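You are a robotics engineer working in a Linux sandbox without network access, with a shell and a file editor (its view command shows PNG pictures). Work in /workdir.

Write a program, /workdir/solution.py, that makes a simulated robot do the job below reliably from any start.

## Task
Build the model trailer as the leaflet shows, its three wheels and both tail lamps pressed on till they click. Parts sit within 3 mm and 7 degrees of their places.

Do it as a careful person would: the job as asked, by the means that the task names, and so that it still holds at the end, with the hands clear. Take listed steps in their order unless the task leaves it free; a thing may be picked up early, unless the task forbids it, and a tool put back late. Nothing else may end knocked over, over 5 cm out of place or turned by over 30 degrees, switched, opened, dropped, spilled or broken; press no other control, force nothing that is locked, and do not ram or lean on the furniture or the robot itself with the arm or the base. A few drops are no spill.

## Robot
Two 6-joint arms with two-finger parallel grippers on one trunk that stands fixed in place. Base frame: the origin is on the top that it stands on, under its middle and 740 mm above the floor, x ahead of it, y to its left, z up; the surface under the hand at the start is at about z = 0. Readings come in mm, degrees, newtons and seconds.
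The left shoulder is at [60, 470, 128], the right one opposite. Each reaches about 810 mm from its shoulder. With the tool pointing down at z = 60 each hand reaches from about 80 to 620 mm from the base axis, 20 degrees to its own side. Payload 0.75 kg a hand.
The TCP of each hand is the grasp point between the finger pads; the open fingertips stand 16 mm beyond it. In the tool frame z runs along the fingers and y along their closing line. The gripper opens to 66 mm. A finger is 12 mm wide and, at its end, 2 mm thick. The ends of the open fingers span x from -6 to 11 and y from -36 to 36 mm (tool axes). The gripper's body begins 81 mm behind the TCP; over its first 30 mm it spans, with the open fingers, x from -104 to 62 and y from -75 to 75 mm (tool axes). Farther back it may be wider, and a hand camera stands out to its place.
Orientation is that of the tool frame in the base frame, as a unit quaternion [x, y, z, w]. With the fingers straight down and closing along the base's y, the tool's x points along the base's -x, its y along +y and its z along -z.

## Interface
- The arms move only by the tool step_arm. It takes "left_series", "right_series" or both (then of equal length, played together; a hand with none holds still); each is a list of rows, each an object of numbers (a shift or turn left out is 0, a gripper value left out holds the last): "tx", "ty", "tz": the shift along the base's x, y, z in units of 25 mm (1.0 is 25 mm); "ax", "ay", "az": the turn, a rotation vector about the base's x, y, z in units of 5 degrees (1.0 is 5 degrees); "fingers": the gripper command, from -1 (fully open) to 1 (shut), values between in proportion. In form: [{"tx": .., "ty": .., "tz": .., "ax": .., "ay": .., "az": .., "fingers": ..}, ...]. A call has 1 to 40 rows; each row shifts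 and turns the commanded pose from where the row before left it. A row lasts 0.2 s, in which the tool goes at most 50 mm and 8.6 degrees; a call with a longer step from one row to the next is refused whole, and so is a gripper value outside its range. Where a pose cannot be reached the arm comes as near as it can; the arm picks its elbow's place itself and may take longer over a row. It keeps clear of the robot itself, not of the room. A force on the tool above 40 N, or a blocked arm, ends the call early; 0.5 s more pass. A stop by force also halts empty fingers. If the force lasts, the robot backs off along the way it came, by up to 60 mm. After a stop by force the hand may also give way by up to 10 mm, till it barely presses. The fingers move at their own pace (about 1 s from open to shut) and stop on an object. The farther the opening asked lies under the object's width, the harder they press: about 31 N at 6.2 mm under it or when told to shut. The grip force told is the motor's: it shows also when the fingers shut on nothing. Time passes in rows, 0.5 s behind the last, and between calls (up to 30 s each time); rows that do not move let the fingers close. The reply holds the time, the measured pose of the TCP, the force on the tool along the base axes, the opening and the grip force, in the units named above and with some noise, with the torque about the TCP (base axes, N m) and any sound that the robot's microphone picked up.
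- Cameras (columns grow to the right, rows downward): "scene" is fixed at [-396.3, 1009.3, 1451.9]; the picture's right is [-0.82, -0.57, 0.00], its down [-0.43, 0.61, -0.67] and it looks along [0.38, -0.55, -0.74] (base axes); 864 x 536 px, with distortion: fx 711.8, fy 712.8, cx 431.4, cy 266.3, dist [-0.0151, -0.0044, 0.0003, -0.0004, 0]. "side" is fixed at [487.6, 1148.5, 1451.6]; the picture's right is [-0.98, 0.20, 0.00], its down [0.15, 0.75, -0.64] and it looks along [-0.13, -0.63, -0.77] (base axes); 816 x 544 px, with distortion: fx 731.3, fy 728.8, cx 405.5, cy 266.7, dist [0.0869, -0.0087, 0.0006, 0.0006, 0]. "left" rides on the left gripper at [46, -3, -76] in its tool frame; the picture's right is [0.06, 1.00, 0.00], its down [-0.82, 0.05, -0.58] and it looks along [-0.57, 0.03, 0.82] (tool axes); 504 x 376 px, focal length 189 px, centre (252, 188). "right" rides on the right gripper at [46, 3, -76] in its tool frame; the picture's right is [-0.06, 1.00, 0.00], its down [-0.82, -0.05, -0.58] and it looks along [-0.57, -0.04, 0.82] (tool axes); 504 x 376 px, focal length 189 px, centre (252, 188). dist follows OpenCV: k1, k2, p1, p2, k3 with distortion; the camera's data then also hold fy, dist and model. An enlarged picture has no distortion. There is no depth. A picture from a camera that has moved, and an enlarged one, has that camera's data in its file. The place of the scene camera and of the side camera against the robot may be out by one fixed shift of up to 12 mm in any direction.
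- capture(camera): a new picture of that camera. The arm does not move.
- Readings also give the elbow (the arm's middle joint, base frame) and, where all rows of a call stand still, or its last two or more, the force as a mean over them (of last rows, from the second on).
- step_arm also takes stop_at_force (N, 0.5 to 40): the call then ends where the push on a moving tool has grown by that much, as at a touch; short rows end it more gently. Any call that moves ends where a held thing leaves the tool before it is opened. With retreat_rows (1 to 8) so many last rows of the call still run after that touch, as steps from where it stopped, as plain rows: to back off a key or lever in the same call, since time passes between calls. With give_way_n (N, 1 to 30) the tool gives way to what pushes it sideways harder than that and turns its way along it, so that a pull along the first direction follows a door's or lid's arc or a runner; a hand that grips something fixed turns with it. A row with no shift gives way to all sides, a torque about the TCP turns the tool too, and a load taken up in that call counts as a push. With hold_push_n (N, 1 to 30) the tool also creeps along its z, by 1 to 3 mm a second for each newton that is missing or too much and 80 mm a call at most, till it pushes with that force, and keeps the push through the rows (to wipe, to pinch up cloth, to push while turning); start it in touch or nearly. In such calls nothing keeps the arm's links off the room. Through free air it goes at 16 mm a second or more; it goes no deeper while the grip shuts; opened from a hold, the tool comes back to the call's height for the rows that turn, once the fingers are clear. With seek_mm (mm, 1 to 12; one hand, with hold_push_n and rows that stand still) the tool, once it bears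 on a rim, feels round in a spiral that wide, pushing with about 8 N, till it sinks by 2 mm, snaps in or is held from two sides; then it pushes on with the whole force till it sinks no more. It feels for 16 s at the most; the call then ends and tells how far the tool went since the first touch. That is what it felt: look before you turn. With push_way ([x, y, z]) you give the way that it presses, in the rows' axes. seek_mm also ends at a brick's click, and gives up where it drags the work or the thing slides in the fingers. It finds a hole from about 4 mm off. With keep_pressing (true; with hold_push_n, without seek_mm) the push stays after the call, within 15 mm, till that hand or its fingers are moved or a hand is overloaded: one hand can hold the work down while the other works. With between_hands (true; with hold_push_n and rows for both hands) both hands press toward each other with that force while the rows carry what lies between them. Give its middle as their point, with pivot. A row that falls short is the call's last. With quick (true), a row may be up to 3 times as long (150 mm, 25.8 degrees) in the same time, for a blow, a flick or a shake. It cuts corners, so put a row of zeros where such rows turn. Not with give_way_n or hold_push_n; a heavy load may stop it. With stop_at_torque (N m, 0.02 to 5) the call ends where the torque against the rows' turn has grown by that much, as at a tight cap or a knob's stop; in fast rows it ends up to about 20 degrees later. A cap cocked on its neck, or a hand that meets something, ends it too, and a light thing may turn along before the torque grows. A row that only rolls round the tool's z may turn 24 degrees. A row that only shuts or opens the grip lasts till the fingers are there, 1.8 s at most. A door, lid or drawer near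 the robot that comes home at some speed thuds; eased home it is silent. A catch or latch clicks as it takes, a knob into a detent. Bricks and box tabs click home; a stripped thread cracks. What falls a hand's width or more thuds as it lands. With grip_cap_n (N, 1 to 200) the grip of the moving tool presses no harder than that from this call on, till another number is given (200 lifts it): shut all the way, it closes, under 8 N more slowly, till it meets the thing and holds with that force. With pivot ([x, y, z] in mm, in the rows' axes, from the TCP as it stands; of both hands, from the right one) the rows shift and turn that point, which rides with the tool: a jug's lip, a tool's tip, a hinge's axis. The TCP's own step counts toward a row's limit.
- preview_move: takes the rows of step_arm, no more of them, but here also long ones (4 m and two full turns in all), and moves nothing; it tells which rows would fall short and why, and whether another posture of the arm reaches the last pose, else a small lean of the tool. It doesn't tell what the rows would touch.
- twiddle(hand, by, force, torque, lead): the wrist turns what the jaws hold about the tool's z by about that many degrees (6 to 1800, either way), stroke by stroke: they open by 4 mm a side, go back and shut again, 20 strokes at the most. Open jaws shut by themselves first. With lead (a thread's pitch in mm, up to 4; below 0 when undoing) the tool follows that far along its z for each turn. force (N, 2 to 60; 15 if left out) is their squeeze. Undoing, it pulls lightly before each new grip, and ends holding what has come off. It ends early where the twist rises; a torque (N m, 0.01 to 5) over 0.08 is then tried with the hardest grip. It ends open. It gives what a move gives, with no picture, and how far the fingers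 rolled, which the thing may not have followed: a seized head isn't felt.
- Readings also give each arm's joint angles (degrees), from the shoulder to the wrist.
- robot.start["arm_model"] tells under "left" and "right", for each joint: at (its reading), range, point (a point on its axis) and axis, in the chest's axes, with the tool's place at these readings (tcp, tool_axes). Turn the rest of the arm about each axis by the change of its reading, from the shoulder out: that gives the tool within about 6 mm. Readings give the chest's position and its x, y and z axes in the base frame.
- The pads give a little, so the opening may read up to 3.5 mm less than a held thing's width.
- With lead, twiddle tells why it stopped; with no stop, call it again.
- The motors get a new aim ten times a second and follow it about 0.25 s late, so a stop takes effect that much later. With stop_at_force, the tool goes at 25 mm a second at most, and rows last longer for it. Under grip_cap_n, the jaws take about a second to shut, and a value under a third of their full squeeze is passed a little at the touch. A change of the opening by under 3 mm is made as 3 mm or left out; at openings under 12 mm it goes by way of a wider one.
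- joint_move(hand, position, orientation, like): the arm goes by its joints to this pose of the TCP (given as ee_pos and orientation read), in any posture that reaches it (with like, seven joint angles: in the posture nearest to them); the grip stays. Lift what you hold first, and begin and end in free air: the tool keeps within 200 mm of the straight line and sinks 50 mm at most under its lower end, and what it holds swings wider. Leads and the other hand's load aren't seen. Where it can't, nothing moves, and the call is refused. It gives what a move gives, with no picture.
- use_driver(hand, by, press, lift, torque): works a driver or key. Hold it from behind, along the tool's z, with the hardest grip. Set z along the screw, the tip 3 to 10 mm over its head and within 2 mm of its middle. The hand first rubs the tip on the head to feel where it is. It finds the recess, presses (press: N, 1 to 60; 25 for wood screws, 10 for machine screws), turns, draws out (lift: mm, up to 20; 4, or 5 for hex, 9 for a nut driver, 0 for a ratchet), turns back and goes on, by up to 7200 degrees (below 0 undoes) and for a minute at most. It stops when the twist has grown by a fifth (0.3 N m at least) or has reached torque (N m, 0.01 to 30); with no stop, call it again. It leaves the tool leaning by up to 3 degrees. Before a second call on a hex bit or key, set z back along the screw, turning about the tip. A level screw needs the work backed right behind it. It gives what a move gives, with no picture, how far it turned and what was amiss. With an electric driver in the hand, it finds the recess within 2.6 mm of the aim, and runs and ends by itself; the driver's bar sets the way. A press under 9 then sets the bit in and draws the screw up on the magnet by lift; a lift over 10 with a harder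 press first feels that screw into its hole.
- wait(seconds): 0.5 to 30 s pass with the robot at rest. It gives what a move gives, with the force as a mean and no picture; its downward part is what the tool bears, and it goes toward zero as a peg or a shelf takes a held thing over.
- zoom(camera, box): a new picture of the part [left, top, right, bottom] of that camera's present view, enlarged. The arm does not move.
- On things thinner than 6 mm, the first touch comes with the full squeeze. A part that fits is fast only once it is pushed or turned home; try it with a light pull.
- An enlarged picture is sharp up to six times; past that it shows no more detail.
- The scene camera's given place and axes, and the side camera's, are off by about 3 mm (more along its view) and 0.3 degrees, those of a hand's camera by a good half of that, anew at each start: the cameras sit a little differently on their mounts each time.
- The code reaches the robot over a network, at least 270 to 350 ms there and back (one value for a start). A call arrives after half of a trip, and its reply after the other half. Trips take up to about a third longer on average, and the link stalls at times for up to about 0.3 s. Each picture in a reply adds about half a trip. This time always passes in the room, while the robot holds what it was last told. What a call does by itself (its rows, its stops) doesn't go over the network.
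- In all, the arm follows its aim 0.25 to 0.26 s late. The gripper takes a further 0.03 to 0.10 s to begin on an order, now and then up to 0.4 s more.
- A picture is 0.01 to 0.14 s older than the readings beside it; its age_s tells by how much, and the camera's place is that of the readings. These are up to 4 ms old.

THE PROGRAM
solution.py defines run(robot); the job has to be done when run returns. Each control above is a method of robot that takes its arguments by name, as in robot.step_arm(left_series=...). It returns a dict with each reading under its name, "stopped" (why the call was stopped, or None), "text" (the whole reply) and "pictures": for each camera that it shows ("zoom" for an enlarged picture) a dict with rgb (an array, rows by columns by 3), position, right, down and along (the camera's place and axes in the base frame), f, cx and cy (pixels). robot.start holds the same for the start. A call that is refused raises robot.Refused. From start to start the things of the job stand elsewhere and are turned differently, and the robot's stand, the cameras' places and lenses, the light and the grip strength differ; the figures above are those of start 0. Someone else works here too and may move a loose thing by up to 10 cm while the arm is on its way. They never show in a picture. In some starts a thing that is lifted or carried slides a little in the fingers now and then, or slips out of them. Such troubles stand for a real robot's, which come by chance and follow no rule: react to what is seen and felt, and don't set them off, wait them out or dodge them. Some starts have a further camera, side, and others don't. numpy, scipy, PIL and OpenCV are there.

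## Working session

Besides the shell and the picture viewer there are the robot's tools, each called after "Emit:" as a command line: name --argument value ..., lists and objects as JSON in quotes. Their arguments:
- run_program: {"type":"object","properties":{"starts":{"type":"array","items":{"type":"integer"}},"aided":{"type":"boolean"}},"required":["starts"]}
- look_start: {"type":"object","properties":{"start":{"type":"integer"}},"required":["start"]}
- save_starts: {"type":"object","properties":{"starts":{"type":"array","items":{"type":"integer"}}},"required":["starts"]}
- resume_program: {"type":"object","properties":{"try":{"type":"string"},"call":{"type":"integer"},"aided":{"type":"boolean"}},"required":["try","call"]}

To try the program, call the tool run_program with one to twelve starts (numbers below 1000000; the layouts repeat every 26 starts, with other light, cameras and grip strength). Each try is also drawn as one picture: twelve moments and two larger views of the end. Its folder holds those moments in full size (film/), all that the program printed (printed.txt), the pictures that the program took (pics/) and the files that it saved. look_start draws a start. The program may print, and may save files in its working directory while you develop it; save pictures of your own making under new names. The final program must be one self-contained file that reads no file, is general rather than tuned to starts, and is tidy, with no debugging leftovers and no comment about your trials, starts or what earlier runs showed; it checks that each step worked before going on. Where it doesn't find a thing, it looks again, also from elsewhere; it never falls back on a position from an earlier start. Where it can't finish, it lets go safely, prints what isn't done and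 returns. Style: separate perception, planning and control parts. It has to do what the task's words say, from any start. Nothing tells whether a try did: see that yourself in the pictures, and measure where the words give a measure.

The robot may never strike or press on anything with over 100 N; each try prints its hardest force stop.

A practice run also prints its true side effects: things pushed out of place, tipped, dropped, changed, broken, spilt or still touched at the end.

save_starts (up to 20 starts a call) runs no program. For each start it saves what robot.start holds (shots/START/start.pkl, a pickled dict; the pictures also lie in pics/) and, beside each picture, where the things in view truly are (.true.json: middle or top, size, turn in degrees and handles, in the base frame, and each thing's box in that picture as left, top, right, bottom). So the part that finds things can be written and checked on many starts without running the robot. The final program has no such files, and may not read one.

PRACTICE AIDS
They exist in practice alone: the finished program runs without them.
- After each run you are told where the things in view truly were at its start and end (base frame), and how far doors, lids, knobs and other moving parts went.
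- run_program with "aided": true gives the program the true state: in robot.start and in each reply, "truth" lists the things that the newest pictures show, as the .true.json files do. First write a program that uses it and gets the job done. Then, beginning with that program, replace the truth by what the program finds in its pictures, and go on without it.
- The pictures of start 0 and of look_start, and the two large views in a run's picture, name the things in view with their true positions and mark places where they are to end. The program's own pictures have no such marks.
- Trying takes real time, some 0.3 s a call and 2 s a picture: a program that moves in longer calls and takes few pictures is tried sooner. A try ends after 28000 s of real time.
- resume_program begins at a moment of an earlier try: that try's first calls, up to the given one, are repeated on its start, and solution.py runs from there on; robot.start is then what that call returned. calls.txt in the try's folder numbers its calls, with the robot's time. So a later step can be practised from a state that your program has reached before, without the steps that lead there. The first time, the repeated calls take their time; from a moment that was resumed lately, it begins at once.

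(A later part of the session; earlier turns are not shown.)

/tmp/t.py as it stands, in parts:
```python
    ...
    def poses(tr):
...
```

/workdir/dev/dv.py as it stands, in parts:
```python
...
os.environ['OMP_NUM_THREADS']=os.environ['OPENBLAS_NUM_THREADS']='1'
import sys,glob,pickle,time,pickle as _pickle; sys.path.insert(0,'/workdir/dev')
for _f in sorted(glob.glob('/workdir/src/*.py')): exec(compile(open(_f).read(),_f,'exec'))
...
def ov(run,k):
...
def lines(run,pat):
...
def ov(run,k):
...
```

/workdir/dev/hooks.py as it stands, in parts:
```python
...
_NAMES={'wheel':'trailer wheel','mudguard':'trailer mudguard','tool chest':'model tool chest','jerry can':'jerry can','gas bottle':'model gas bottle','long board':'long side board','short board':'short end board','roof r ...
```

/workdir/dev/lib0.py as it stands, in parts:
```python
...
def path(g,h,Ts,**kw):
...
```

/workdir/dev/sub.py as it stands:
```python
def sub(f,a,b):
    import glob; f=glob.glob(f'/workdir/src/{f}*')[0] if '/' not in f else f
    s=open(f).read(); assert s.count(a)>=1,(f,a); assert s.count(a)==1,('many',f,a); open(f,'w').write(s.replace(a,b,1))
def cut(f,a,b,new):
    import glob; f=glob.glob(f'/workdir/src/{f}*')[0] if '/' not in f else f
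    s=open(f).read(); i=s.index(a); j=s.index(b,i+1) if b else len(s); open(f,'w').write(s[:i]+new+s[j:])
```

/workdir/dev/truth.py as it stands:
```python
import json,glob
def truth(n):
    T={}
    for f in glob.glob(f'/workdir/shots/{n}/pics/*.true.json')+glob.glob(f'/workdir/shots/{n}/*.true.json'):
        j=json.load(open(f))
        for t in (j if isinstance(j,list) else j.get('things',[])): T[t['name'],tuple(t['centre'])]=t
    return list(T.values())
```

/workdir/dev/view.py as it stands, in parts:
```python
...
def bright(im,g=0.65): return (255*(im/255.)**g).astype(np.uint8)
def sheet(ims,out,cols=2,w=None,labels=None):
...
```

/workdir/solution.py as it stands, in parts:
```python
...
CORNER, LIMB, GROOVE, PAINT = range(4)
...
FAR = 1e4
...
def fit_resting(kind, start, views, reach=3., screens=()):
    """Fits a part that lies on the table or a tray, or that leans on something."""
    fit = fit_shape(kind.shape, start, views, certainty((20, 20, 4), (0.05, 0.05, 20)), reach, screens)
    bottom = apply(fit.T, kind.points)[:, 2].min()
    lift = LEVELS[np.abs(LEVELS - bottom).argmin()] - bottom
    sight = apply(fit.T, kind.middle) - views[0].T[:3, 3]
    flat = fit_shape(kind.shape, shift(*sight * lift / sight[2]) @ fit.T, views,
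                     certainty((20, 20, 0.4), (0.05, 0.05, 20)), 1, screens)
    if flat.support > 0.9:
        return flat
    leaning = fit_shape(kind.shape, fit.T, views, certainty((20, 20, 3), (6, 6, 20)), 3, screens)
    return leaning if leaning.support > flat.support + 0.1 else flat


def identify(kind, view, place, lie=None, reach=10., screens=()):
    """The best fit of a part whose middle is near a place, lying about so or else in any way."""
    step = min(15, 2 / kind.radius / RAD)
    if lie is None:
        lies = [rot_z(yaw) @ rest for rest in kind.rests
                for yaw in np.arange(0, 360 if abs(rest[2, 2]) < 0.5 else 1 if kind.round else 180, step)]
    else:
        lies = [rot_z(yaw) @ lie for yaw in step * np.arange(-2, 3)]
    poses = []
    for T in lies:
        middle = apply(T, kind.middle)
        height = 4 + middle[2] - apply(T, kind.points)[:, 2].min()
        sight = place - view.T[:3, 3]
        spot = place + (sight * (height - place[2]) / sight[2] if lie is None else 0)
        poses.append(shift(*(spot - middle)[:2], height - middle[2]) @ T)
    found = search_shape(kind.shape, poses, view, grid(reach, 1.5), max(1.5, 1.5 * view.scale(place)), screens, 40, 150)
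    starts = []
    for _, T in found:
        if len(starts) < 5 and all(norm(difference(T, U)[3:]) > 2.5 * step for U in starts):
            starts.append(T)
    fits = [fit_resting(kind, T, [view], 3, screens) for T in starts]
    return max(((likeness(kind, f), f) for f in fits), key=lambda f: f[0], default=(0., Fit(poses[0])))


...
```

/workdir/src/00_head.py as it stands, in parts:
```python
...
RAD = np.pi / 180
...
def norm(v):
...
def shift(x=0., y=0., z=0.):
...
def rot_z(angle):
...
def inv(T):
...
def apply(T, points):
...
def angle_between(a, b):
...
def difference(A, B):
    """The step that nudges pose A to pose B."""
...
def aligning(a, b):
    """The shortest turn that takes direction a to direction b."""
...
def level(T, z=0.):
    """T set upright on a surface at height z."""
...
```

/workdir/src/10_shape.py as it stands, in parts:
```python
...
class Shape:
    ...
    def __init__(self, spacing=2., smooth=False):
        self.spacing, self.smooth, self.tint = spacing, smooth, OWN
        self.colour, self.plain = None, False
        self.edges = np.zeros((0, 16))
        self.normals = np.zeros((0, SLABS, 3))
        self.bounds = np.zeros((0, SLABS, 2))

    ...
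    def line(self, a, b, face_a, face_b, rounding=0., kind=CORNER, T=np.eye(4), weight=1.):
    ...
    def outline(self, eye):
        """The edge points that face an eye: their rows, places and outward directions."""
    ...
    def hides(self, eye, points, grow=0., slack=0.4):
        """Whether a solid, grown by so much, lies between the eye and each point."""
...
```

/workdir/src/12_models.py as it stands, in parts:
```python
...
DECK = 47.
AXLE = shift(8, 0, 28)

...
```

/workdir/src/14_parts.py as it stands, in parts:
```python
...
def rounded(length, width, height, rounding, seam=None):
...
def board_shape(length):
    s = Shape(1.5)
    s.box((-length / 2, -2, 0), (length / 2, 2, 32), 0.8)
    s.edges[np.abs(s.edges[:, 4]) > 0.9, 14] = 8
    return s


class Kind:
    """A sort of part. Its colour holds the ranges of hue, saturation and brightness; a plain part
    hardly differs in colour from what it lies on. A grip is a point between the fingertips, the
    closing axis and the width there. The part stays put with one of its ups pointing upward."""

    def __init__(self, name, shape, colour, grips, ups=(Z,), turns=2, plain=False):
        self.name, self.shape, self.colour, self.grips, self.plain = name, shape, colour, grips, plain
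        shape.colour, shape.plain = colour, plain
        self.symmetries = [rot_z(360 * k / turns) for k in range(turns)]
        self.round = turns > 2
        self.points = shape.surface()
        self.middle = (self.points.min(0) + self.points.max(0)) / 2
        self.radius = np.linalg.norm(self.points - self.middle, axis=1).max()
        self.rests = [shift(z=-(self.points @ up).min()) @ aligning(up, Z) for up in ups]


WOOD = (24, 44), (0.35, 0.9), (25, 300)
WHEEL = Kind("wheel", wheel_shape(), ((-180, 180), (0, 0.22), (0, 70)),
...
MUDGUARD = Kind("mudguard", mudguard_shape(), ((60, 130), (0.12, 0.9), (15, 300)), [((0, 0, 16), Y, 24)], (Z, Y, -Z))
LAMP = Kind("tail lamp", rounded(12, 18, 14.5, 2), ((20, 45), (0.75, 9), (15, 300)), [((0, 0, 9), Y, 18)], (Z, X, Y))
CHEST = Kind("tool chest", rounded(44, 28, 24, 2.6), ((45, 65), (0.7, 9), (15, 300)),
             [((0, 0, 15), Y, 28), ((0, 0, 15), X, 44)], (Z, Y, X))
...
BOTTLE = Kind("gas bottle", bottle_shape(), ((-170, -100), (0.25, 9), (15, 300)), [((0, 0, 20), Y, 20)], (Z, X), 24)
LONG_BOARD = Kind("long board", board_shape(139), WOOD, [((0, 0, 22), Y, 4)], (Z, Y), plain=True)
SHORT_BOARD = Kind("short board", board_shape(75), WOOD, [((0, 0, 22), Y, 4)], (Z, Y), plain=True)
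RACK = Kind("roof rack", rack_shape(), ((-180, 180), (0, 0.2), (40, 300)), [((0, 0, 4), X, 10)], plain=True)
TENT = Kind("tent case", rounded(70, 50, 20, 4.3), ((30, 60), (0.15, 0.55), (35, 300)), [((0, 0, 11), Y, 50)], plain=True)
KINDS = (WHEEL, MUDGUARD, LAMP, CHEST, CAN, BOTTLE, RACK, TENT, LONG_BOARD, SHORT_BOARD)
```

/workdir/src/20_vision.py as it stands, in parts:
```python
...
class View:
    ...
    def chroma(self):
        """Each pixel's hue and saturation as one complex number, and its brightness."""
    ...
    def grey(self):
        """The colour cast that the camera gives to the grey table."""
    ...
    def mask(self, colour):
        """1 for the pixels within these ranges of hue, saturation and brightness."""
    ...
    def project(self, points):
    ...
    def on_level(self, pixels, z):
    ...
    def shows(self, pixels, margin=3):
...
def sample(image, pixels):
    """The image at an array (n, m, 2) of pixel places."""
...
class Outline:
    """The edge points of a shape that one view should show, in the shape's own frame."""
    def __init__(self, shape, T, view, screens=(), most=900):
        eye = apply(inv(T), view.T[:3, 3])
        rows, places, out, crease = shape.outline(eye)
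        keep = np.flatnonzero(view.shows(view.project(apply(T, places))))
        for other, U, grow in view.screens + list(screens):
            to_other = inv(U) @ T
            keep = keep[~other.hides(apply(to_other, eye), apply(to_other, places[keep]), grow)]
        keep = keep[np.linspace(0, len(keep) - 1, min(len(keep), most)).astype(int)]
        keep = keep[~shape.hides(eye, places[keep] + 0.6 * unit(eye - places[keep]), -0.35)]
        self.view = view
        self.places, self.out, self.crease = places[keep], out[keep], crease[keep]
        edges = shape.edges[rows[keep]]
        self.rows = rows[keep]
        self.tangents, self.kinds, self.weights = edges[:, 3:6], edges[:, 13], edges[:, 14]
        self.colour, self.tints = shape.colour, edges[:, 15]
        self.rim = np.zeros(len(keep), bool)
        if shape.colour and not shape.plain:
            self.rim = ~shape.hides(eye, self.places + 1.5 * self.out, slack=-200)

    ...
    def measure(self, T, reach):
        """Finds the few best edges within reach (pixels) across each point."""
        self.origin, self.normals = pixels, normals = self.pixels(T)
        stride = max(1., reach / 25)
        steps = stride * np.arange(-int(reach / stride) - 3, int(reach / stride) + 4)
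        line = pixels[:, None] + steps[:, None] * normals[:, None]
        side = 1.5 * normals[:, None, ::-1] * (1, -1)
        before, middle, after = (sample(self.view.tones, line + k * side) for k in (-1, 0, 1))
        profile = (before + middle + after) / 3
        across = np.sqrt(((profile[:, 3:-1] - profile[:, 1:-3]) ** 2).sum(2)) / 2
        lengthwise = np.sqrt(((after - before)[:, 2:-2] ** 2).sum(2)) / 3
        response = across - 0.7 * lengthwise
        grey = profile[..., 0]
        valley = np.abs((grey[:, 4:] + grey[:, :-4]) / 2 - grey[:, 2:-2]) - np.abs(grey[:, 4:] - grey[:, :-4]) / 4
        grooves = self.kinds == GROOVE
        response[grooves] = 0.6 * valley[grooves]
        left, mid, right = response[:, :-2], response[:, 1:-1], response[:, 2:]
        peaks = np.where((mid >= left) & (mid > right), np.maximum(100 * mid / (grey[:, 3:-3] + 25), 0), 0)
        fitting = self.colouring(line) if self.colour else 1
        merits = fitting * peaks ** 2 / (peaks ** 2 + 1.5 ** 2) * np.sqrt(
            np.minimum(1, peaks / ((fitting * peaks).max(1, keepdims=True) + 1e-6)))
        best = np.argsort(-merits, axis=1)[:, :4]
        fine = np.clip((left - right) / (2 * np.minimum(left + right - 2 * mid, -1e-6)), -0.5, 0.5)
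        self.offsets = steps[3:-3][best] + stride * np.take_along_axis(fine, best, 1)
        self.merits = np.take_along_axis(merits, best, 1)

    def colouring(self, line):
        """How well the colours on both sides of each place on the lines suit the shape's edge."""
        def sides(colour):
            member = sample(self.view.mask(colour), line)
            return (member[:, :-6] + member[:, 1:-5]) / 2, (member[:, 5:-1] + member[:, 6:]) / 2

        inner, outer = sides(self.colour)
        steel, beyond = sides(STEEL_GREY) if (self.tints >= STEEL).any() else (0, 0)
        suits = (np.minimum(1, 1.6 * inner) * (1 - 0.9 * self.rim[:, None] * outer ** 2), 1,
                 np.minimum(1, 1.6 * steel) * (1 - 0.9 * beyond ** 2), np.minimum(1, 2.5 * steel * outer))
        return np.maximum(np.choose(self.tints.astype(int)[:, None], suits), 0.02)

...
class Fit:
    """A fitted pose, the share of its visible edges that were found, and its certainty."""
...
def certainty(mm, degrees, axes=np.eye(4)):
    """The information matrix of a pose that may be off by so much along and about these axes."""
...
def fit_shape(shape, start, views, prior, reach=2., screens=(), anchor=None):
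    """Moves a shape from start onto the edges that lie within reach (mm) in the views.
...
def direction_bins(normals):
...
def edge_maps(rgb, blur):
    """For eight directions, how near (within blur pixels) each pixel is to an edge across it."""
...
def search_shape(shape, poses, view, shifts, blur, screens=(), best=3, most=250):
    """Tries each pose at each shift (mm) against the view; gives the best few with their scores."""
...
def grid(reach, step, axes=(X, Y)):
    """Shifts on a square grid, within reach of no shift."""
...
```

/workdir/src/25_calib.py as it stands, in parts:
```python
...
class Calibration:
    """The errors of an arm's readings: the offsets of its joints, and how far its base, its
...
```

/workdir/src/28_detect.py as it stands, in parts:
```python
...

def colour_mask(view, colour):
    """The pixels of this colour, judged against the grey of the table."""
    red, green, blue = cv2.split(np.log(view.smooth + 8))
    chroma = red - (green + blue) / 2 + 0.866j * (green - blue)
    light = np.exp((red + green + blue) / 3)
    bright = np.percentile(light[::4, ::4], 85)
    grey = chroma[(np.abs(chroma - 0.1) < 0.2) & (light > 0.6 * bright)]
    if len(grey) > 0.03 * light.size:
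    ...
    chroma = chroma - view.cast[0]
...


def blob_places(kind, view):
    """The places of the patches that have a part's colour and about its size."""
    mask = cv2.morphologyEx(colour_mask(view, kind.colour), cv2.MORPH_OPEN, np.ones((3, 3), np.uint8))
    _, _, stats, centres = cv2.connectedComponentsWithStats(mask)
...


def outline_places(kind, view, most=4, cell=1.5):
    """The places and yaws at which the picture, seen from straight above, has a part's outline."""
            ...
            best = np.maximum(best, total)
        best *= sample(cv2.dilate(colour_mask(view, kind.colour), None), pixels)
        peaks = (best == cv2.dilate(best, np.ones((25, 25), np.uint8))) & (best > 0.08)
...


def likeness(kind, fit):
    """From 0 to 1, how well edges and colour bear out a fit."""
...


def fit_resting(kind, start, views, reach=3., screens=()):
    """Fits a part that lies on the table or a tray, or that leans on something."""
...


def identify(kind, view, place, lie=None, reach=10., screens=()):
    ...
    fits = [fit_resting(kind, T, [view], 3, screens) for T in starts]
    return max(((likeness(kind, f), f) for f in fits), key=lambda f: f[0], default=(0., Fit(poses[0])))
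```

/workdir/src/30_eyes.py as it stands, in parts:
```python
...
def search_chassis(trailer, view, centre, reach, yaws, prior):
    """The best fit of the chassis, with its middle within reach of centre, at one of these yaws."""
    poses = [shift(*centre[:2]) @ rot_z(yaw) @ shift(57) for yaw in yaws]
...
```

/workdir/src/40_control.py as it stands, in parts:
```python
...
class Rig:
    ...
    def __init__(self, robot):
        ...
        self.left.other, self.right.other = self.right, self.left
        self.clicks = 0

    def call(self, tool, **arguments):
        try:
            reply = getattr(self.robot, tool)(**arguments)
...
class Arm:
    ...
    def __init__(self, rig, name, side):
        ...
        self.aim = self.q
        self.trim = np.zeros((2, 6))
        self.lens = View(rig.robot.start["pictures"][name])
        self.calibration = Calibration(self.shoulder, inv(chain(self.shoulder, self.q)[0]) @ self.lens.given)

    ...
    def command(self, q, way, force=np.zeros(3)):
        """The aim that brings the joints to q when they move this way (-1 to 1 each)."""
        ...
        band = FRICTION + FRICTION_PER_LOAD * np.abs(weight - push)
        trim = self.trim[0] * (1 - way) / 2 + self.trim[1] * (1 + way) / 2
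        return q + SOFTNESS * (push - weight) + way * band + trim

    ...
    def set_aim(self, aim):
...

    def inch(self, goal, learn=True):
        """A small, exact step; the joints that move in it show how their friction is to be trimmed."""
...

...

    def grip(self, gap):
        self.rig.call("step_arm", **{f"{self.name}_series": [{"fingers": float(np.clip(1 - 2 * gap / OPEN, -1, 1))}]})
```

View /tmp/v.png

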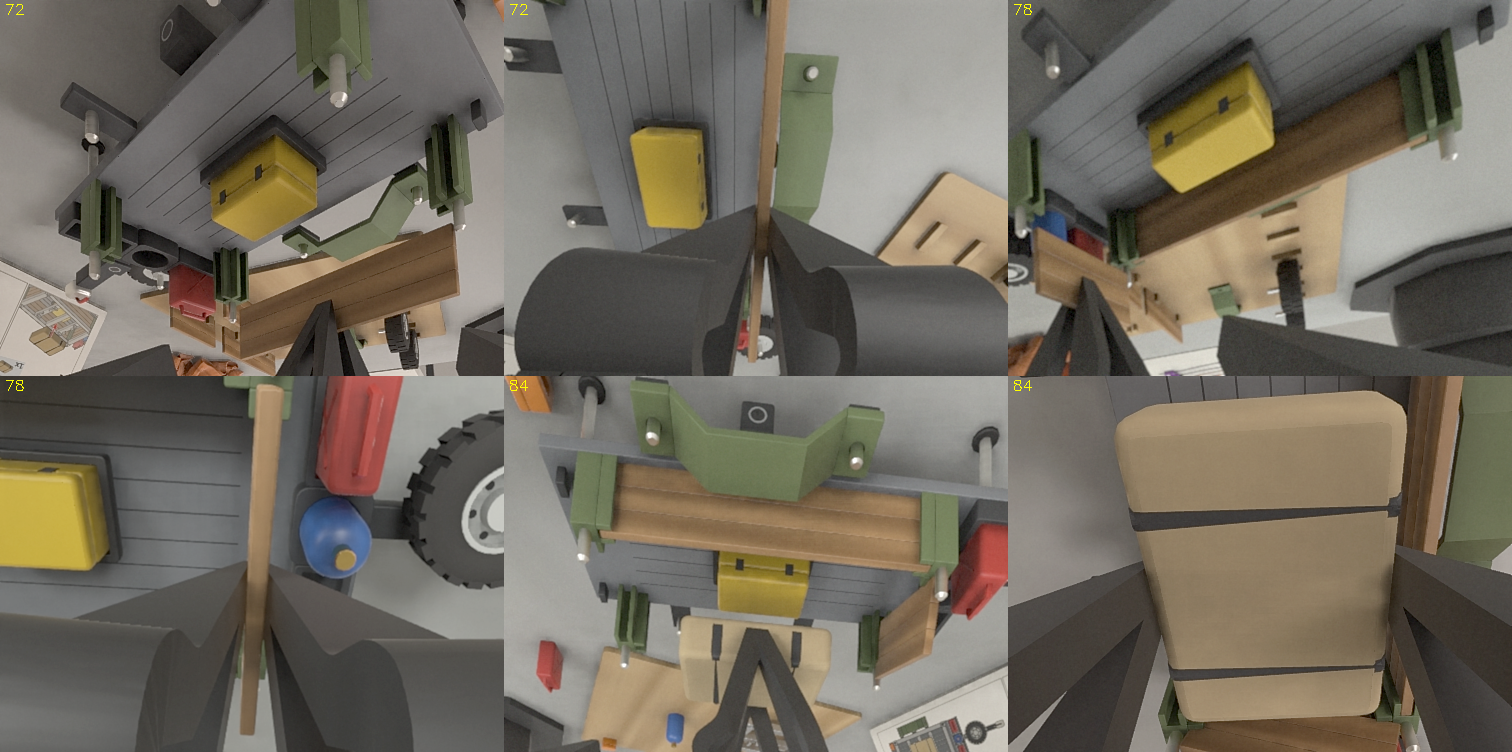

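```bash
cd /workdir; cat > /tmp/e.py <<'E'
import sys; sys.path.insert(0,'/workdir/dev')
from sub import *
sub('14','rounded(12, 18, 14.5, 2)','rounded(12, 18, 15, 1.6, 10)')
sub('14','rounded(44, 28, 24, 2.6)','rounded(44, 28, 24, 1.6, 18.3)')
sub('14','''    s.edges[np.abs(s.edges[:, 4]) > 0.9, 14] = 8
''','''    s.edges[np.abs(s.edges[:, 4]) > 0.9, 14] = 5
    s.edges[np.abs(s.edges[:, 5]) > 0.9, 14] = 2
''')
sub('14','[((0, 0, 4), X, 10)]','[((0, 0, 5), X, 10)]')
cut('28','def colour_mask','def blob_places','')
sub('28','colour_mask(view, kind.colour), cv2.MORPH_OPEN','view.mask(kind.colour).astype(np.uint8), cv2.MORPH_OPEN')
sub('28','cv2.dilate(colour_mask(view, kind.colour), None)','cv2.dilate(view.mask(kind.colour), None)')
cut('28','def likeness','def fit_resting','')
sub('28','return max(((likeness(kind, f), f) for f in fits), key=lambda f: f[0], default=(0., Fit(poses[0])))','return max(fits, key=lambda f: f.score, default=Fit(poses[0]))')
E
python /tmp/e.py; cat > /tmp/a.py <<'E'
exec(open('/workdir/dev/dv.py').read())
from truth import truth
ims=[];L=[]
for run in ('010_start6','010_start7','010_start16'):
    tr=truth(int(run[9:]))
    for k,l in lines(run,'survey'):
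        v=ov(run,k)[0][0]; im=bright(v.rgb).copy(); out=[]
        for kind in KINDS:
            tt=[np.array(t['centre']) for t in tr if _NAMES.get(kind.name,'?') in t['name'] and t['centre'][1]*v.T[1,3]>0]
            t0=time.time(); C=outline_places(kind,v,8) if kind.plain else blob_places(kind,v)
            if tt or not kind.plain and C: out.append(f"{kind.name[:6]} {len(tt)}:"+''.join('+' if any(norm((p-t)[:2])<12 for t in tt) else '.' for p,_ in C))
        print(run,*out); ims.append(im)
sheet(ims,'/tmp/v.png',3)
E
python /tmp/a.py
```

```text
010_start6 wheel 0:. tail l 0:.. tool c 1:+ jerry  2:+. gas bo 1:+ roof r 1:+....... tent c 1:........
010_start6 wheel 3:..++. mudgua 2:++ long b 2:........ short  2:........
010_start7 wheel 0:. tail l 0:.. tool c 1:+ jerry  2:+ gas bo 1:+ roof r 1:........ tent c 1:+.......
010_start7 wheel 3:..+++. mudgua 2:++ long b 2:........ short  2:........
010_start16 wheel 0:. tail l 0:.. tool c 1:+ jerry  2:++ gas bo 1:+ roof r 1:......+. tent c 1:+.......
010_start16 wheel 3:.+++ mudgua 2:++ long b 2:........ short  2:........
```

View /tmp/v.png

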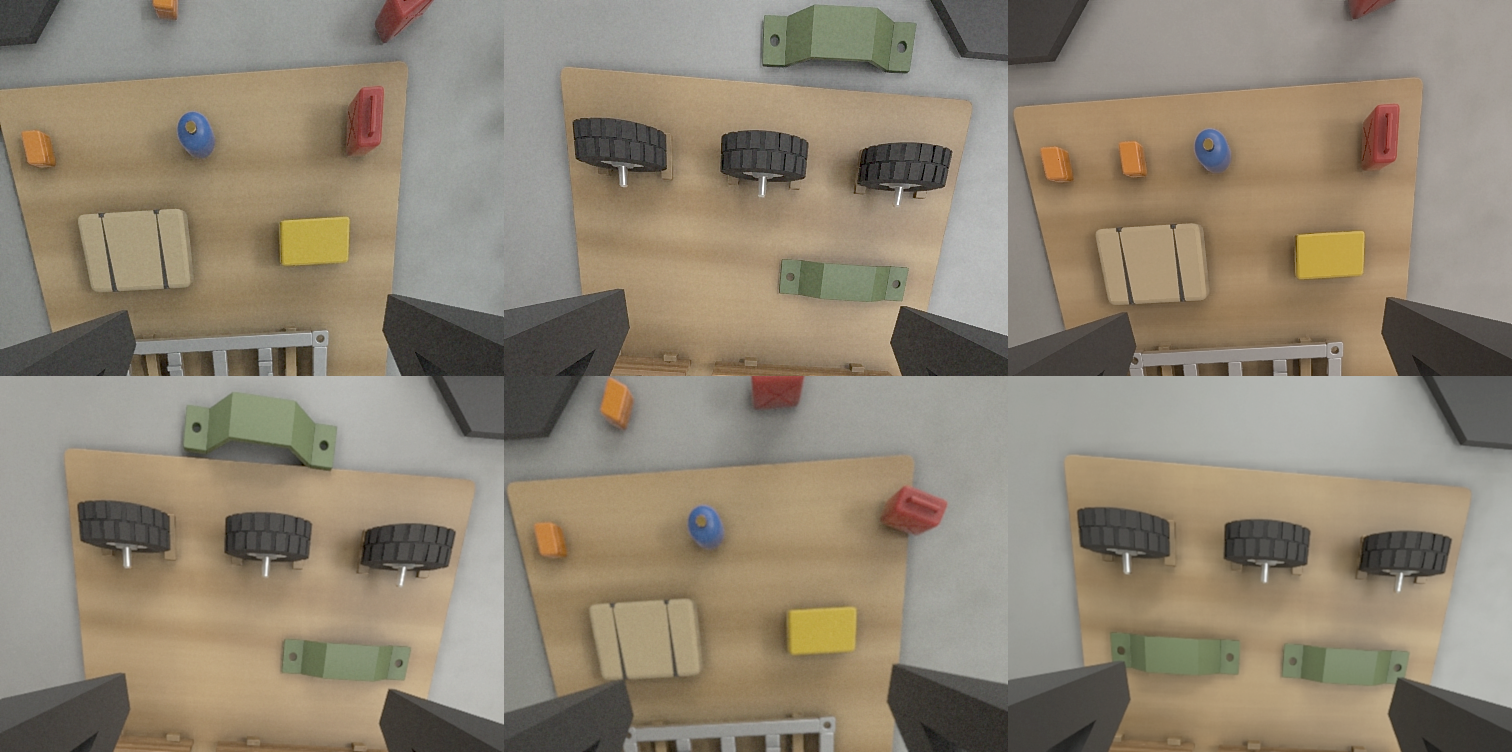

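```bash
cd /workdir; cat > /tmp/a.py <<'E'
exec(open('/workdir/dev/dv.py').read())
from truth import truth
ims=[];L=[]
for run in ('009_start3','009_start12','009_start14'):
    tr=truth(int(run[9:]))
    for k,l in lines(run,'survey'):
        v=ov(run,k)[0][0]; v.cast=v.grey(); im=bright(v.rgb).copy(); out=[]
        for kind in KINDS:
            tt=[np.array(t['centre']) for t in tr if _NAMES.get(kind.name,'?') in t['name'] and t['centre'][1]*v.T[1,3]>0 and v.shows(v.project(t['centre']),25)]
            t0=time.time(); C=outline_places(kind,v,8) if kind.plain else blob_places(kind,v)
            if tt and kind.plain: out.append(f"{kind.name[:6]} {len(tt)}:"+''.join('+' if any(norm((p-t)[:2])<14 for t in tt) else '.' for p,_ in C))
        print(run,k,v.T[:3,3].round(),*out); ims.append(im)
sheet(ims[:6],'/tmp/v.png',3)
E
python /tmp/a.py
```

```text
009_start3 15 [ 187. -279.  344.]
009_start3 16 [ 399. -292.  345.] roof r 1:+....... tent c 1:....+...
009_start3 17 [ 297. -432.  345.] tent c 1:+.......
009_start3 18 [188. 280. 346.]
009_start3 19 [396. 288. 346.] long b 2:...+.+.. short  2:........
009_start3 20 [300. 430. 342.]
009_start12 15 [ 188. -280.  345.]
009_start12 16 [ 400. -291.  347.] roof r 1:+....... tent c 1:+.......
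009_start12 17 [ 298. -431.  347.] tent c 1:+.......
009_start12 18 [189. 281. 346.]
009_start12 19 [398. 290. 348.] long b 2:+......+ short  2:........
009_start12 20 [301. 430. 347.]
```

View /tmp/v.png

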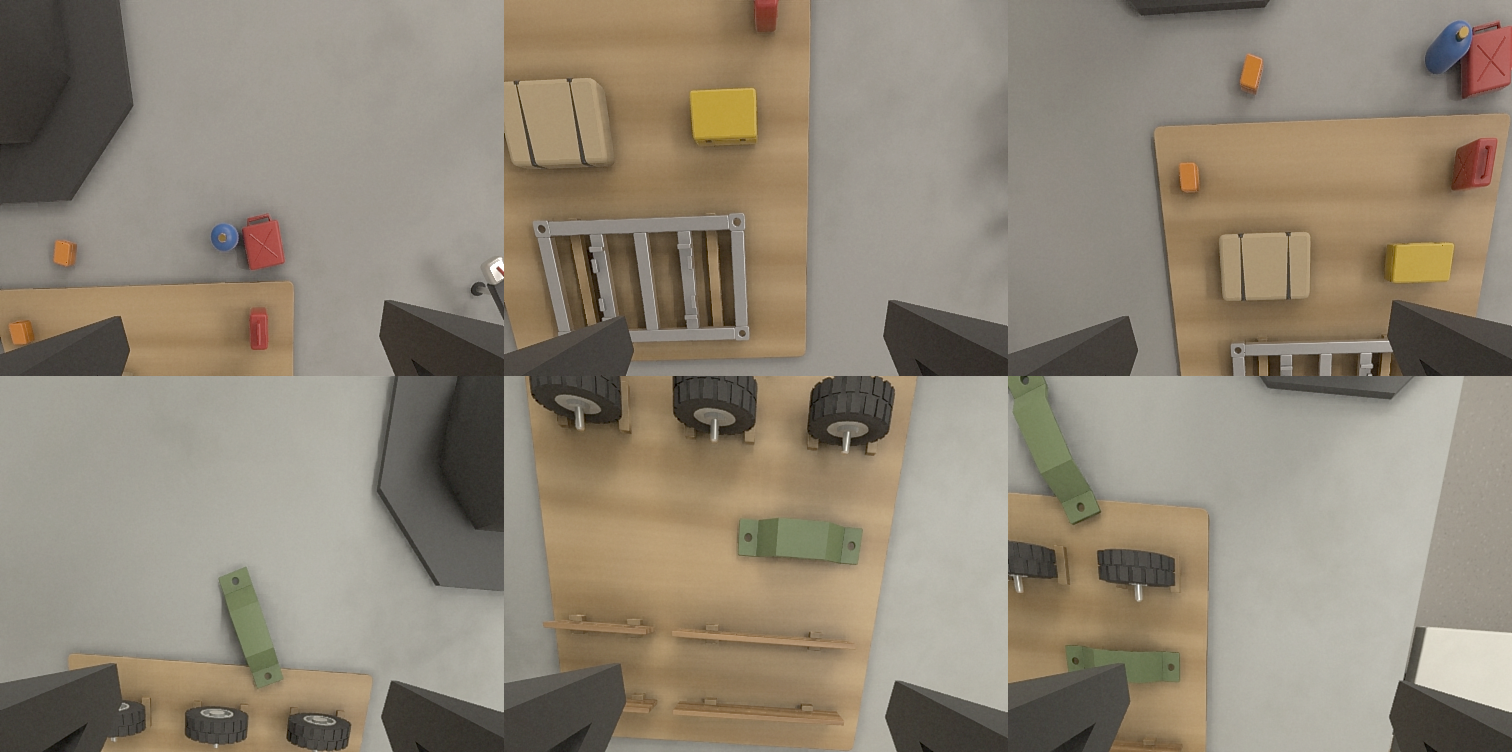

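```bash
cd /workdir; cat > /tmp/a.py <<'E'
exec(open('/workdir/dev/dv.py').read())
ims=[];ms=[]
for run,k in (('010_start6',30),('010_start7',31),('010_start16',29),('010_start7',22),('010_start6',21)):
    v=ov(run,k)[0][0]; v.cast={('010_start7',31):.025+.04j,('010_start7',22):.08+.05j}.get((run,k),v.cast)
    c,l=v.chroma(); s=np.abs(c-v.cast); ims.append(bright(v.rgb))
    m=np.zeros(s.shape+(3,),np.uint8)
    for lo,col in ((.15,(0,0,255)),(.40,(0,160,160)),(.44,(0,120,0)),(.52,(160,160,0)),(.56,(255,120,0)),(.60,(255,0,0))): m[s>lo]=col
    ms.append(m)
sheet(ims+ms,'/tmp/v.png',5,w=340)
E
python /tmp/a.py
```

```text
(no output)
```

View /tmp/v.png

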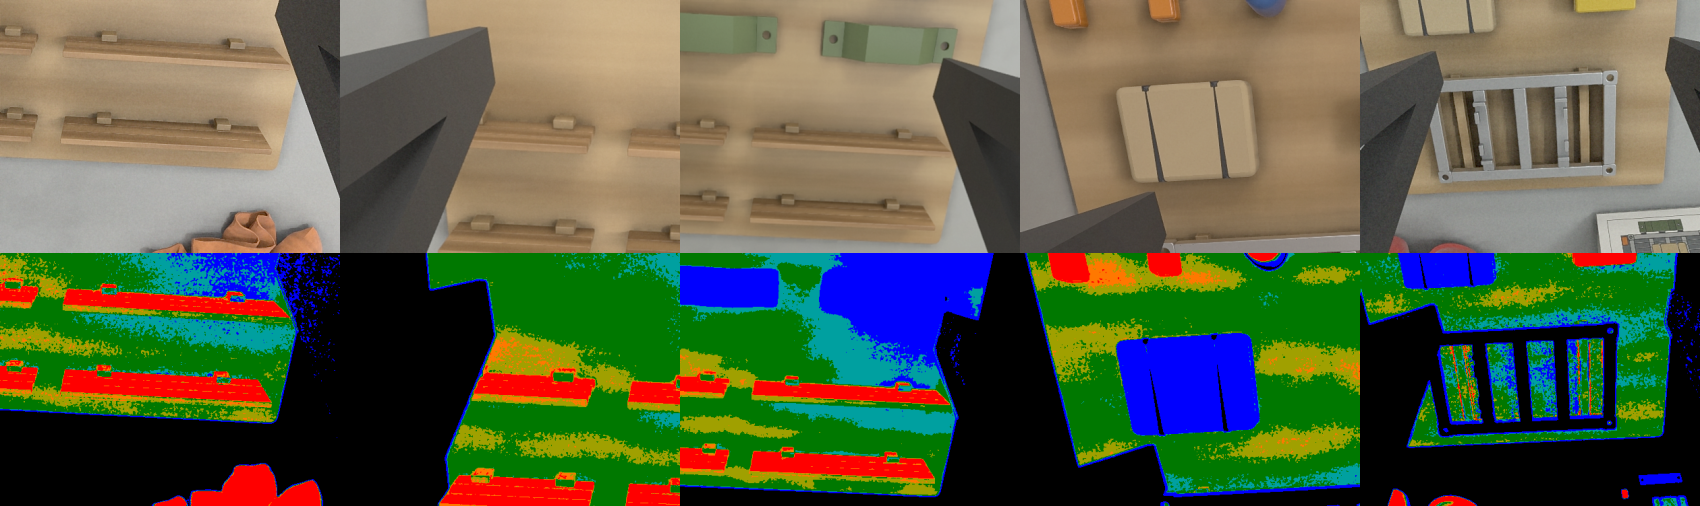

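```bash
cd /workdir; cat > /tmp/a.py <<'E'
exec(open('/workdir/dev/dv.py').read())
for run in ('010_start6','010_start7','010_start16'):
    V,P,d=ov(run,82); v=V[0]; T=fit_shape(TENT.shape,level(P[0],6.5),V,certainty((9,9,.3),(.1,.1,5)),3).T
    for y in (-18,-9,0,9,18):
        x=np.arange(-30,30,.1); pts=apply(T,np.stack([x,y+0*x,20+0*x],1)); g=sample(v.tones,v.project(pts)[None])[0,:,0]
        dk=g<0.75*np.median(g); print(run,y,x[1:][dk[1:]!=dk[:-1]].round(1),end=';') if y in(-18,0,18) else 0
    print()
E
python /tmp/a.py
```

```text
010_start6 -18 [-19.8 -16.4  16.2  19.4];010_start6 0 [-19.2 -16.9  16.8  18.9];010_start6 18 [-18.6 -17.4  17.3  18.4];
010_start7 -18 [-19.7 -16.4  16.1  19.3];010_start7 0 [-19.2 -16.9  16.7  18.9];010_start7 18 [-18.6 -17.4  17.3  18.4];
010_start16 -18 [-19.7 -16.4  16.2  19.4];010_start16 0 [-19.1 -16.9  16.8  18.9];010_start16 18 [-18.6 -17.4  17.3  18.4];
```

```bash
cd /workdir; cat > /tmp/e.py <<'E'
import sys; sys.path.insert(0,'/workdir/dev')
from sub import *
sub('10','self.colour, self.plain = None, False','self.colour = self.telltale = None')
sub('20','self.colour, self.tints = shape.colour, edges[:, 15]','self.shape, self.tints = shape, edges[:, 15]')
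sub('20','if shape.colour and not shape.plain:','if shape.telltale:')
sub('20','if self.colour else 1','if self.shape.colour else 1')
sub('20','inner, outer = sides(self.colour)','inner, outer = sides(self.shape.colour)[0], sides(self.shape.telltale or self.shape.colour)[1]')
cut('14','class Kind:','        self.symmetries =','''def tent_shape():
    s = rounded(70, 50, 20, 4.3)
    s.tint = ANY
    for x in (-19.05, -16.85, 16.85, 19.05):
        s.line((x, -8, 20), (x, 8, 20), Z, Z, kind=PAINT, weight=2)
    return s


class Kind:
    """A sort of part. Its colour holds the ranges of hue, saturation and brightness; its telltale
    is the share of these that nothing round it has. A grip is a point between the fingertips, the
    closing axis and the width there. The part stays put with one of its ups pointing upward."""

    def __init__(self, name, shape, colour, grips, ups=(Z,), turns=2, telltale=True):
        self.name, self.shape, self.grips = name, shape, grips
        shape.colour, shape.telltale = colour, colour if telltale is True else telltale
''')
sub('14','WOOD = (24, 44), (0.35, 0.9), (25, 300)','WOOD, PLANKS = ((24, 44), (0.42, 0.9), (25, 300)), ((27, 41), (0.59, 0.85), (25, 300))')
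sub('14','board_shape(139), WOOD, [((0, 0, 22), Y, 4)], (Z, Y), plain=True','board_shape(139), WOOD, [((0, 0, 22), Y, 4)], (Z, Y), telltale=PLANKS')
sub('14','board_shape(75), WOOD, [((0, 0, 22), Y, 4)], (Z, Y), plain=True','board_shape(75), WOOD, [((0, 0, 22), Y, 4)], (Z, Y), telltale=PLANKS')
sub('14','X, 10)], plain=True','X, 10)], telltale=None')
sub('14','rounded(70, 50, 20, 4.3), ((30, 60), (0.15, 0.55), (35, 300)), [((0, 0, 11), Y, 50)], plain=True','tent_shape(), ((28, 60), (0.15, 0.5), (35, 300)), [((0, 0, 12), Y, 50)], telltale=None')
sub('40','''        self.clicks = 0
''','''        self.clicks = 0
        for arm in self.arms:
            arm.relax()
''')
sub('40','''        self.calibration = Calibration(''','''        self.cast = self.lens.grey()
        self.calibration = Calibration(''')
cut('40','    def inch(','    def grip(','''    def relax(self):
        """Sets the aim anew, so that the arm stays where it is and presses on nothing."""
        self.set_aim(self.command(self.q, np.zeros(6)))

''')
sub('40','''        self.trim = np.zeros((2, 6))
''','')
sub('40','''        trim = self.trim[0] * (1 - way) / 2 + self.trim[1] * (1 + way) / 2
''','')
sub('40',' + way * band + trim',' + way * band')
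E
python /tmp/e.py
cat > src/28_detect.py <<'E'
# =============================================================================
# Perception: telling the parts in a picture
# =============================================================================

# The heights of the table, of a tray and of the battens on it.
LEVELS = (0., 6., 14.)


def open_pixels(view):
    """1 where none of the view's screens shows."""
    pixels = np.stack(np.meshgrid(np.arange(2, view.width, 4), np.arange(2, view.height, 4)), -1)
    ends = view.on_level(pixels.reshape(-1, 2), 0)
    free = np.ones(len(ends), bool)
    for shape, T, grow in view.screens:
        free[free] = ~shape.hides(apply(inv(T), view.T[:3, 3]), apply(inv(T), ends[free]), grow + 1)
    return cv2.resize(free.reshape(pixels.shape[:2]).astype(np.uint8), (view.width, view.height))


def blob_places(kind, view, free):
    """The places of the patches that have a part's telltale colour and about its size."""
    mask = cv2.morphologyEx(view.mask(kind.shape.telltale).astype(np.uint8) & free, cv2.MORPH_CLOSE, None)
    _, _, stats, centres = cv2.connectedComponentsWithStats(cv2.morphologyEx(mask, cv2.MORPH_OPEN, np.ones((5, 5))))
    places = []
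    for (_, _, width, height, area), centre in zip(stats[1:], centres[1:]):
        place = view.on_level(centre, 4 + apply(kind.rests[0], kind.middle)[2])
        size = kind.radius * view.scale(place)
        if 0.15 < area / size ** 2 < 6 and size / 2 < max(width, height) < 4.5 * size:
            places.append((area, place))
    return [(place, None) for _, place in sorted(places, key=lambda p: -p[0])[:6]]


def outline_places(kind, view, free, most=3, cell=1.5):
    """The places and lies at which the picture, seen from straight above, has a part's outline."""
    corners = view.on_level([(0, 0), (view.width, 0), (0, view.height), (view.width, view.height)], 0)[:, :2]
    lo, hi = np.maximum(corners.min(0), (0, -620)), np.minimum(corners.max(0), (620, 620))
    cells = np.stack(np.meshgrid(*(np.arange(a, b, cell) for a, b in zip(lo, hi)), 0), -1)[:, :, 0]
    pad = int(kind.radius / cell) + 2
    found = []
    for rest in kind.rests:
        rest = shift(*-apply(rest, kind.middle)[:2]) @ rest
        rows, points, out, _ = kind.shape.outline(apply(inv(rest), 1e4 * Z))
        points, out, weights = apply(rest, points), out @ rest[:3, :3].T, kind.shape.edges[rows, 14]
        keep = (np.arange(len(rows)) % (len(rows) // 120 + 1) == 0) | (weights > 1)
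        height = LEVELS[1] + np.median(points[:, 2])
        pixels = view.project(cells + height * Z)
        maps = edge_maps(sample(view.smooth, pixels), 1.5)[0] * view.shows(pixels) * sample(free, pixels)
        maps = np.pad(maps, ((0, 0), (pad, pad), (pad, pad)))
        best, yaws = np.zeros((2, *cells.shape[:2]), np.float32)
        for yaw in np.arange(0, 180, 2.):
            R = rot_z(yaw)[:2, :3]
            total = np.zeros_like(best)
            for (x, y), k, w in zip(np.round(points[keep] @ R.T / cell).astype(int) + pad,
                                    direction_bins(out[keep] @ R.T), weights[keep] / weights[keep].sum()):
                total += np.float32(w) * maps[k, y:y + best.shape[0], x:x + best.shape[1]]
            yaws[total > best] = yaw
            best = np.maximum(best, total)
        best *= sample(cv2.dilate(view.mask(kind.shape.colour), None), pixels)
        peaks = (best == cv2.dilate(best, np.ones((25, 25), np.uint8))) & (best > 0.08)
        found += [(best[y, x], cells[y, x] + height * Z, rot_z(yaws[y, x]) @ rest) for y, x in np.argwhere(peaks)]
    return [(place, lie) for _, place, lie in sorted(found, key=lambda f: -f[0])[:most]]


def lying_flat(kind, T):
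    """T, turned about the part's middle into the nearest way of resting."""
    ups = [T[:3, :3] @ S[:3, :3] @ rest[2, :3] for rest in kind.rests for S in kind.symmetries]
    middle = apply(T, kind.middle)
    return shift(*middle) @ aligning(max(ups, key=lambda up: up[2]), Z) @ shift(*-middle) @ T


def fit_resting(kind, start, view, reach):
    """Fits a part that lies on the table or a tray, or that leans on something."""
    rough = fit_shape(kind.shape, start, [view], certainty((20, 20, 3), (1, 1, 20)), reach)
    flat = lying_flat(kind, rough.T)
    sight = apply(flat, kind.middle) - view.T[:3, 3]
    bottom, expected = (apply(T, kind.points)[:, 2].min() for T in (flat, start))
    fits = [(-0.08, fit_shape(kind.shape, rough.T, [view], certainty((20, 20, 3), (6, 6, 20)), 3))]
    for height in LEVELS:
        fit = fit_shape(kind.shape, shift(*sight * (height - bottom) / sight[2]) @ flat, [view],
                        certainty((20, 20, 0.4), (0.1, 0.1, 20)), 2.5)
        fits.append((-0.002 * abs(height - expected), fit))
    return max(fits, key=lambda f: f[0] + f[1].support)[1]


def identify(kind, view, place, lie=None, reach=12.):
    """The best fit of a part whose middle is near a place, lying about so or else in any way."""
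    step = min(20, 4 / kind.radius / RAD)
    if lie is None:
        lies = [rot_z(yaw) @ rest for rest in kind.rests
                for yaw in np.arange(0, 360 if abs(rest[2, 2]) < 0.95 else 1 if kind.round else 180, step)]
    else:
        lies = [rot_z(yaw) @ lie for yaw in step * np.arange(-1, 1.1, 0.5)]
    poses = []
    for T in lies:
        middle = apply(T, kind.middle)
        height = LEVELS[1] + middle[2] - apply(T, kind.points)[:, 2].min()
        sight = place - view.T[:3, 3]
        spot = place + (sight * (height - place[2]) / sight[2] if lie is None else 0)
        poses.append(shift(*(spot - middle)[:2], height - middle[2]) @ T)
    found = search_shape(kind.shape, poses, view, grid(reach, 2), max(1.5, 2 * view.scale(place)), best=40, most=120)
    starts = []
    for _, T in found:
        if len(starts) < 6 and all(norm(difference(T, U)[3:]) > 2.5 * step for U in starts):
            starts.append(T)
    rough = [fit_shape(kind.shape, T, [view], certainty((20, 20, 4), (2, 2, 20)), 5) for T in starts]
    fits = [fit_resting(kind, f.T, view, 2) for f in sorted(rough, key=lambda f: -f.score)[:2]]
    return max(fits, key=lambda f: f.score, default=Fit(poses[0]))


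def convincing(kind, fit, view, support=0.6):
    """Whether most of the part is in view, and most of that was found."""
    whole = copy.copy(view)
    whole.screens, whole.centre, whole.width, whole.height = [], view.centre + FAR, 2 * FAR, 2 * FAR
    return fit.support > support and fit.count > 0.55 * len(Outline(kind.shape, fit.T, whole).places)


def search_chassis(trailer, view, centre, reach, yaws, prior):
    """The best fit of the chassis, with its middle within reach of centre, at one of these yaws."""
    poses = [shift(*centre[:2]) @ rot_z(yaw) @ shift(*-CHASSIS_MIDDLE[:2]) for yaw in yaws]
    scale = view.f / norm(view.T[:3, 3] - (*centre[:2], DECK))
    found = search_shape(trailer, poses, view, grid(reach, 5), max(1.5, 3.5 * scale), best=6)
    return max((fit_shape(trailer, T, [view], prior, 6) for _, T in found), key=lambda f: f.score, default=Fit(poses[0]))


E
sed -i 's/^AXLE = shift(8, 0, 28)/AXLE = shift(8, 0, 28)\nCHASSIS_MIDDLE = np.array([-57, 0, DECK])/' src/12_models.py
cat > /tmp/a.py <<'E'
exec(open('/workdir/dev/dv.py').read())
for run in ('010_start6','010_start7','010_start16'):
  out=[]
  for kind in KINDS:
    for k,l in lines(run,'found '+kind.name):
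        V,P,d=ov(run,k); v=V[0]; m=apply(P[0],kind.middle); t0=time.time(); fr=open_pixels(v)
        C=(blob_places if kind.shape.telltale else outline_places)(kind,v,fr); C=[c for c in C if norm((c[0]-m)[:2])<22]
        if not C: out.append(f'{kind.name[:5]}{k}:none'); continue
        f=identify(kind,v,*C[0]); out.append(f'{kind.name[:5]}{k}:{f.support:.2f} z{apply(f.T,kind.points)[:,2].min():.0f} t{angle_between(f.T[:3,2],Z):.0f}'+('' if convincing(kind,f,v) else ' NO')+(f' {time.time()-t0:.1f}s' if time.time()-t0>1 else ''))
  print(run,' | '.join(out))
E
python /tmp/a.py
```

```text
010_start6 wheel24:0.82 z5 t91 | wheel25:0.78 z6 t90 | wheel26:0.71 z6 t90 | mudgu27:0.93 z6 t0 | mudgu28:0.79 z-0 t0 1.1s | tail 15:0.66 z3 t8 NO | tail 16:0.93 z6 t0 | tool 17:0.90 z6 t0 | jerry18:0.63 z6 t0 | jerry19:0.88 z6 t90 NO | gas b20:0.59 z6 t0 NO | roof 21:0.73 z15 t0 | tent 22:0.92 z7 t0 | long 29:0.88 z6 t0 1.1s | long 30:0.92 z7 t0 1.1s | short31:0.76 z0 t0 | short32:0.85 z6 t0
010_start7 wheel24:0.73 z6 t90 | wheel25:0.77 z6 t90 | wheel26:0.75 z6 t90 | mudgu27:0.91 z6 t0 1.1s | mudgu28:0.74 z0 t16 1.0s | tail 15:0.93 z6 t0 | tail 16:0.94 z6 t0 | tool 17:0.85 z6 t0 | jerry18:0.66 z6 t0 | jerry19:0.82 z6 t0 NO | gas b20:0.57 z6 t0 NO | roof 21:0.73 z14 t0 | tent 22:0.92 z7 t0 | long 29:0.85 z14 t0 | long 30:0.91 z7 t0 | short31:0.70 z-0 t0 | short32:0.86 z6 t0
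010_start16 wheel24:0.76 z4 t91 | wheel25:0.76 z6 t90 | wheel26:0.72 z6 t90 | mudgu27:0.91 z6 t0 | mudgu28:0.94 z7 t0 | tail 15:0.69 z-4 t10 | tail 16:0.90 z6 t0 | tool 17:0.82 z6 t0 | jerry18:0.73 z6 t0 | jerry19:0.90 z-0 t0 NO | gas b20:0.68 z6 t6 | roof 21:0.69 z15 t0 | tent 22:0.91 z7 t0 | long 29:0.88 z6 t0 1.1s | long 30:0.92 z7 t0 1.1s | short31:0.65 z14 t0 | short32:0.85 z7 t0
```

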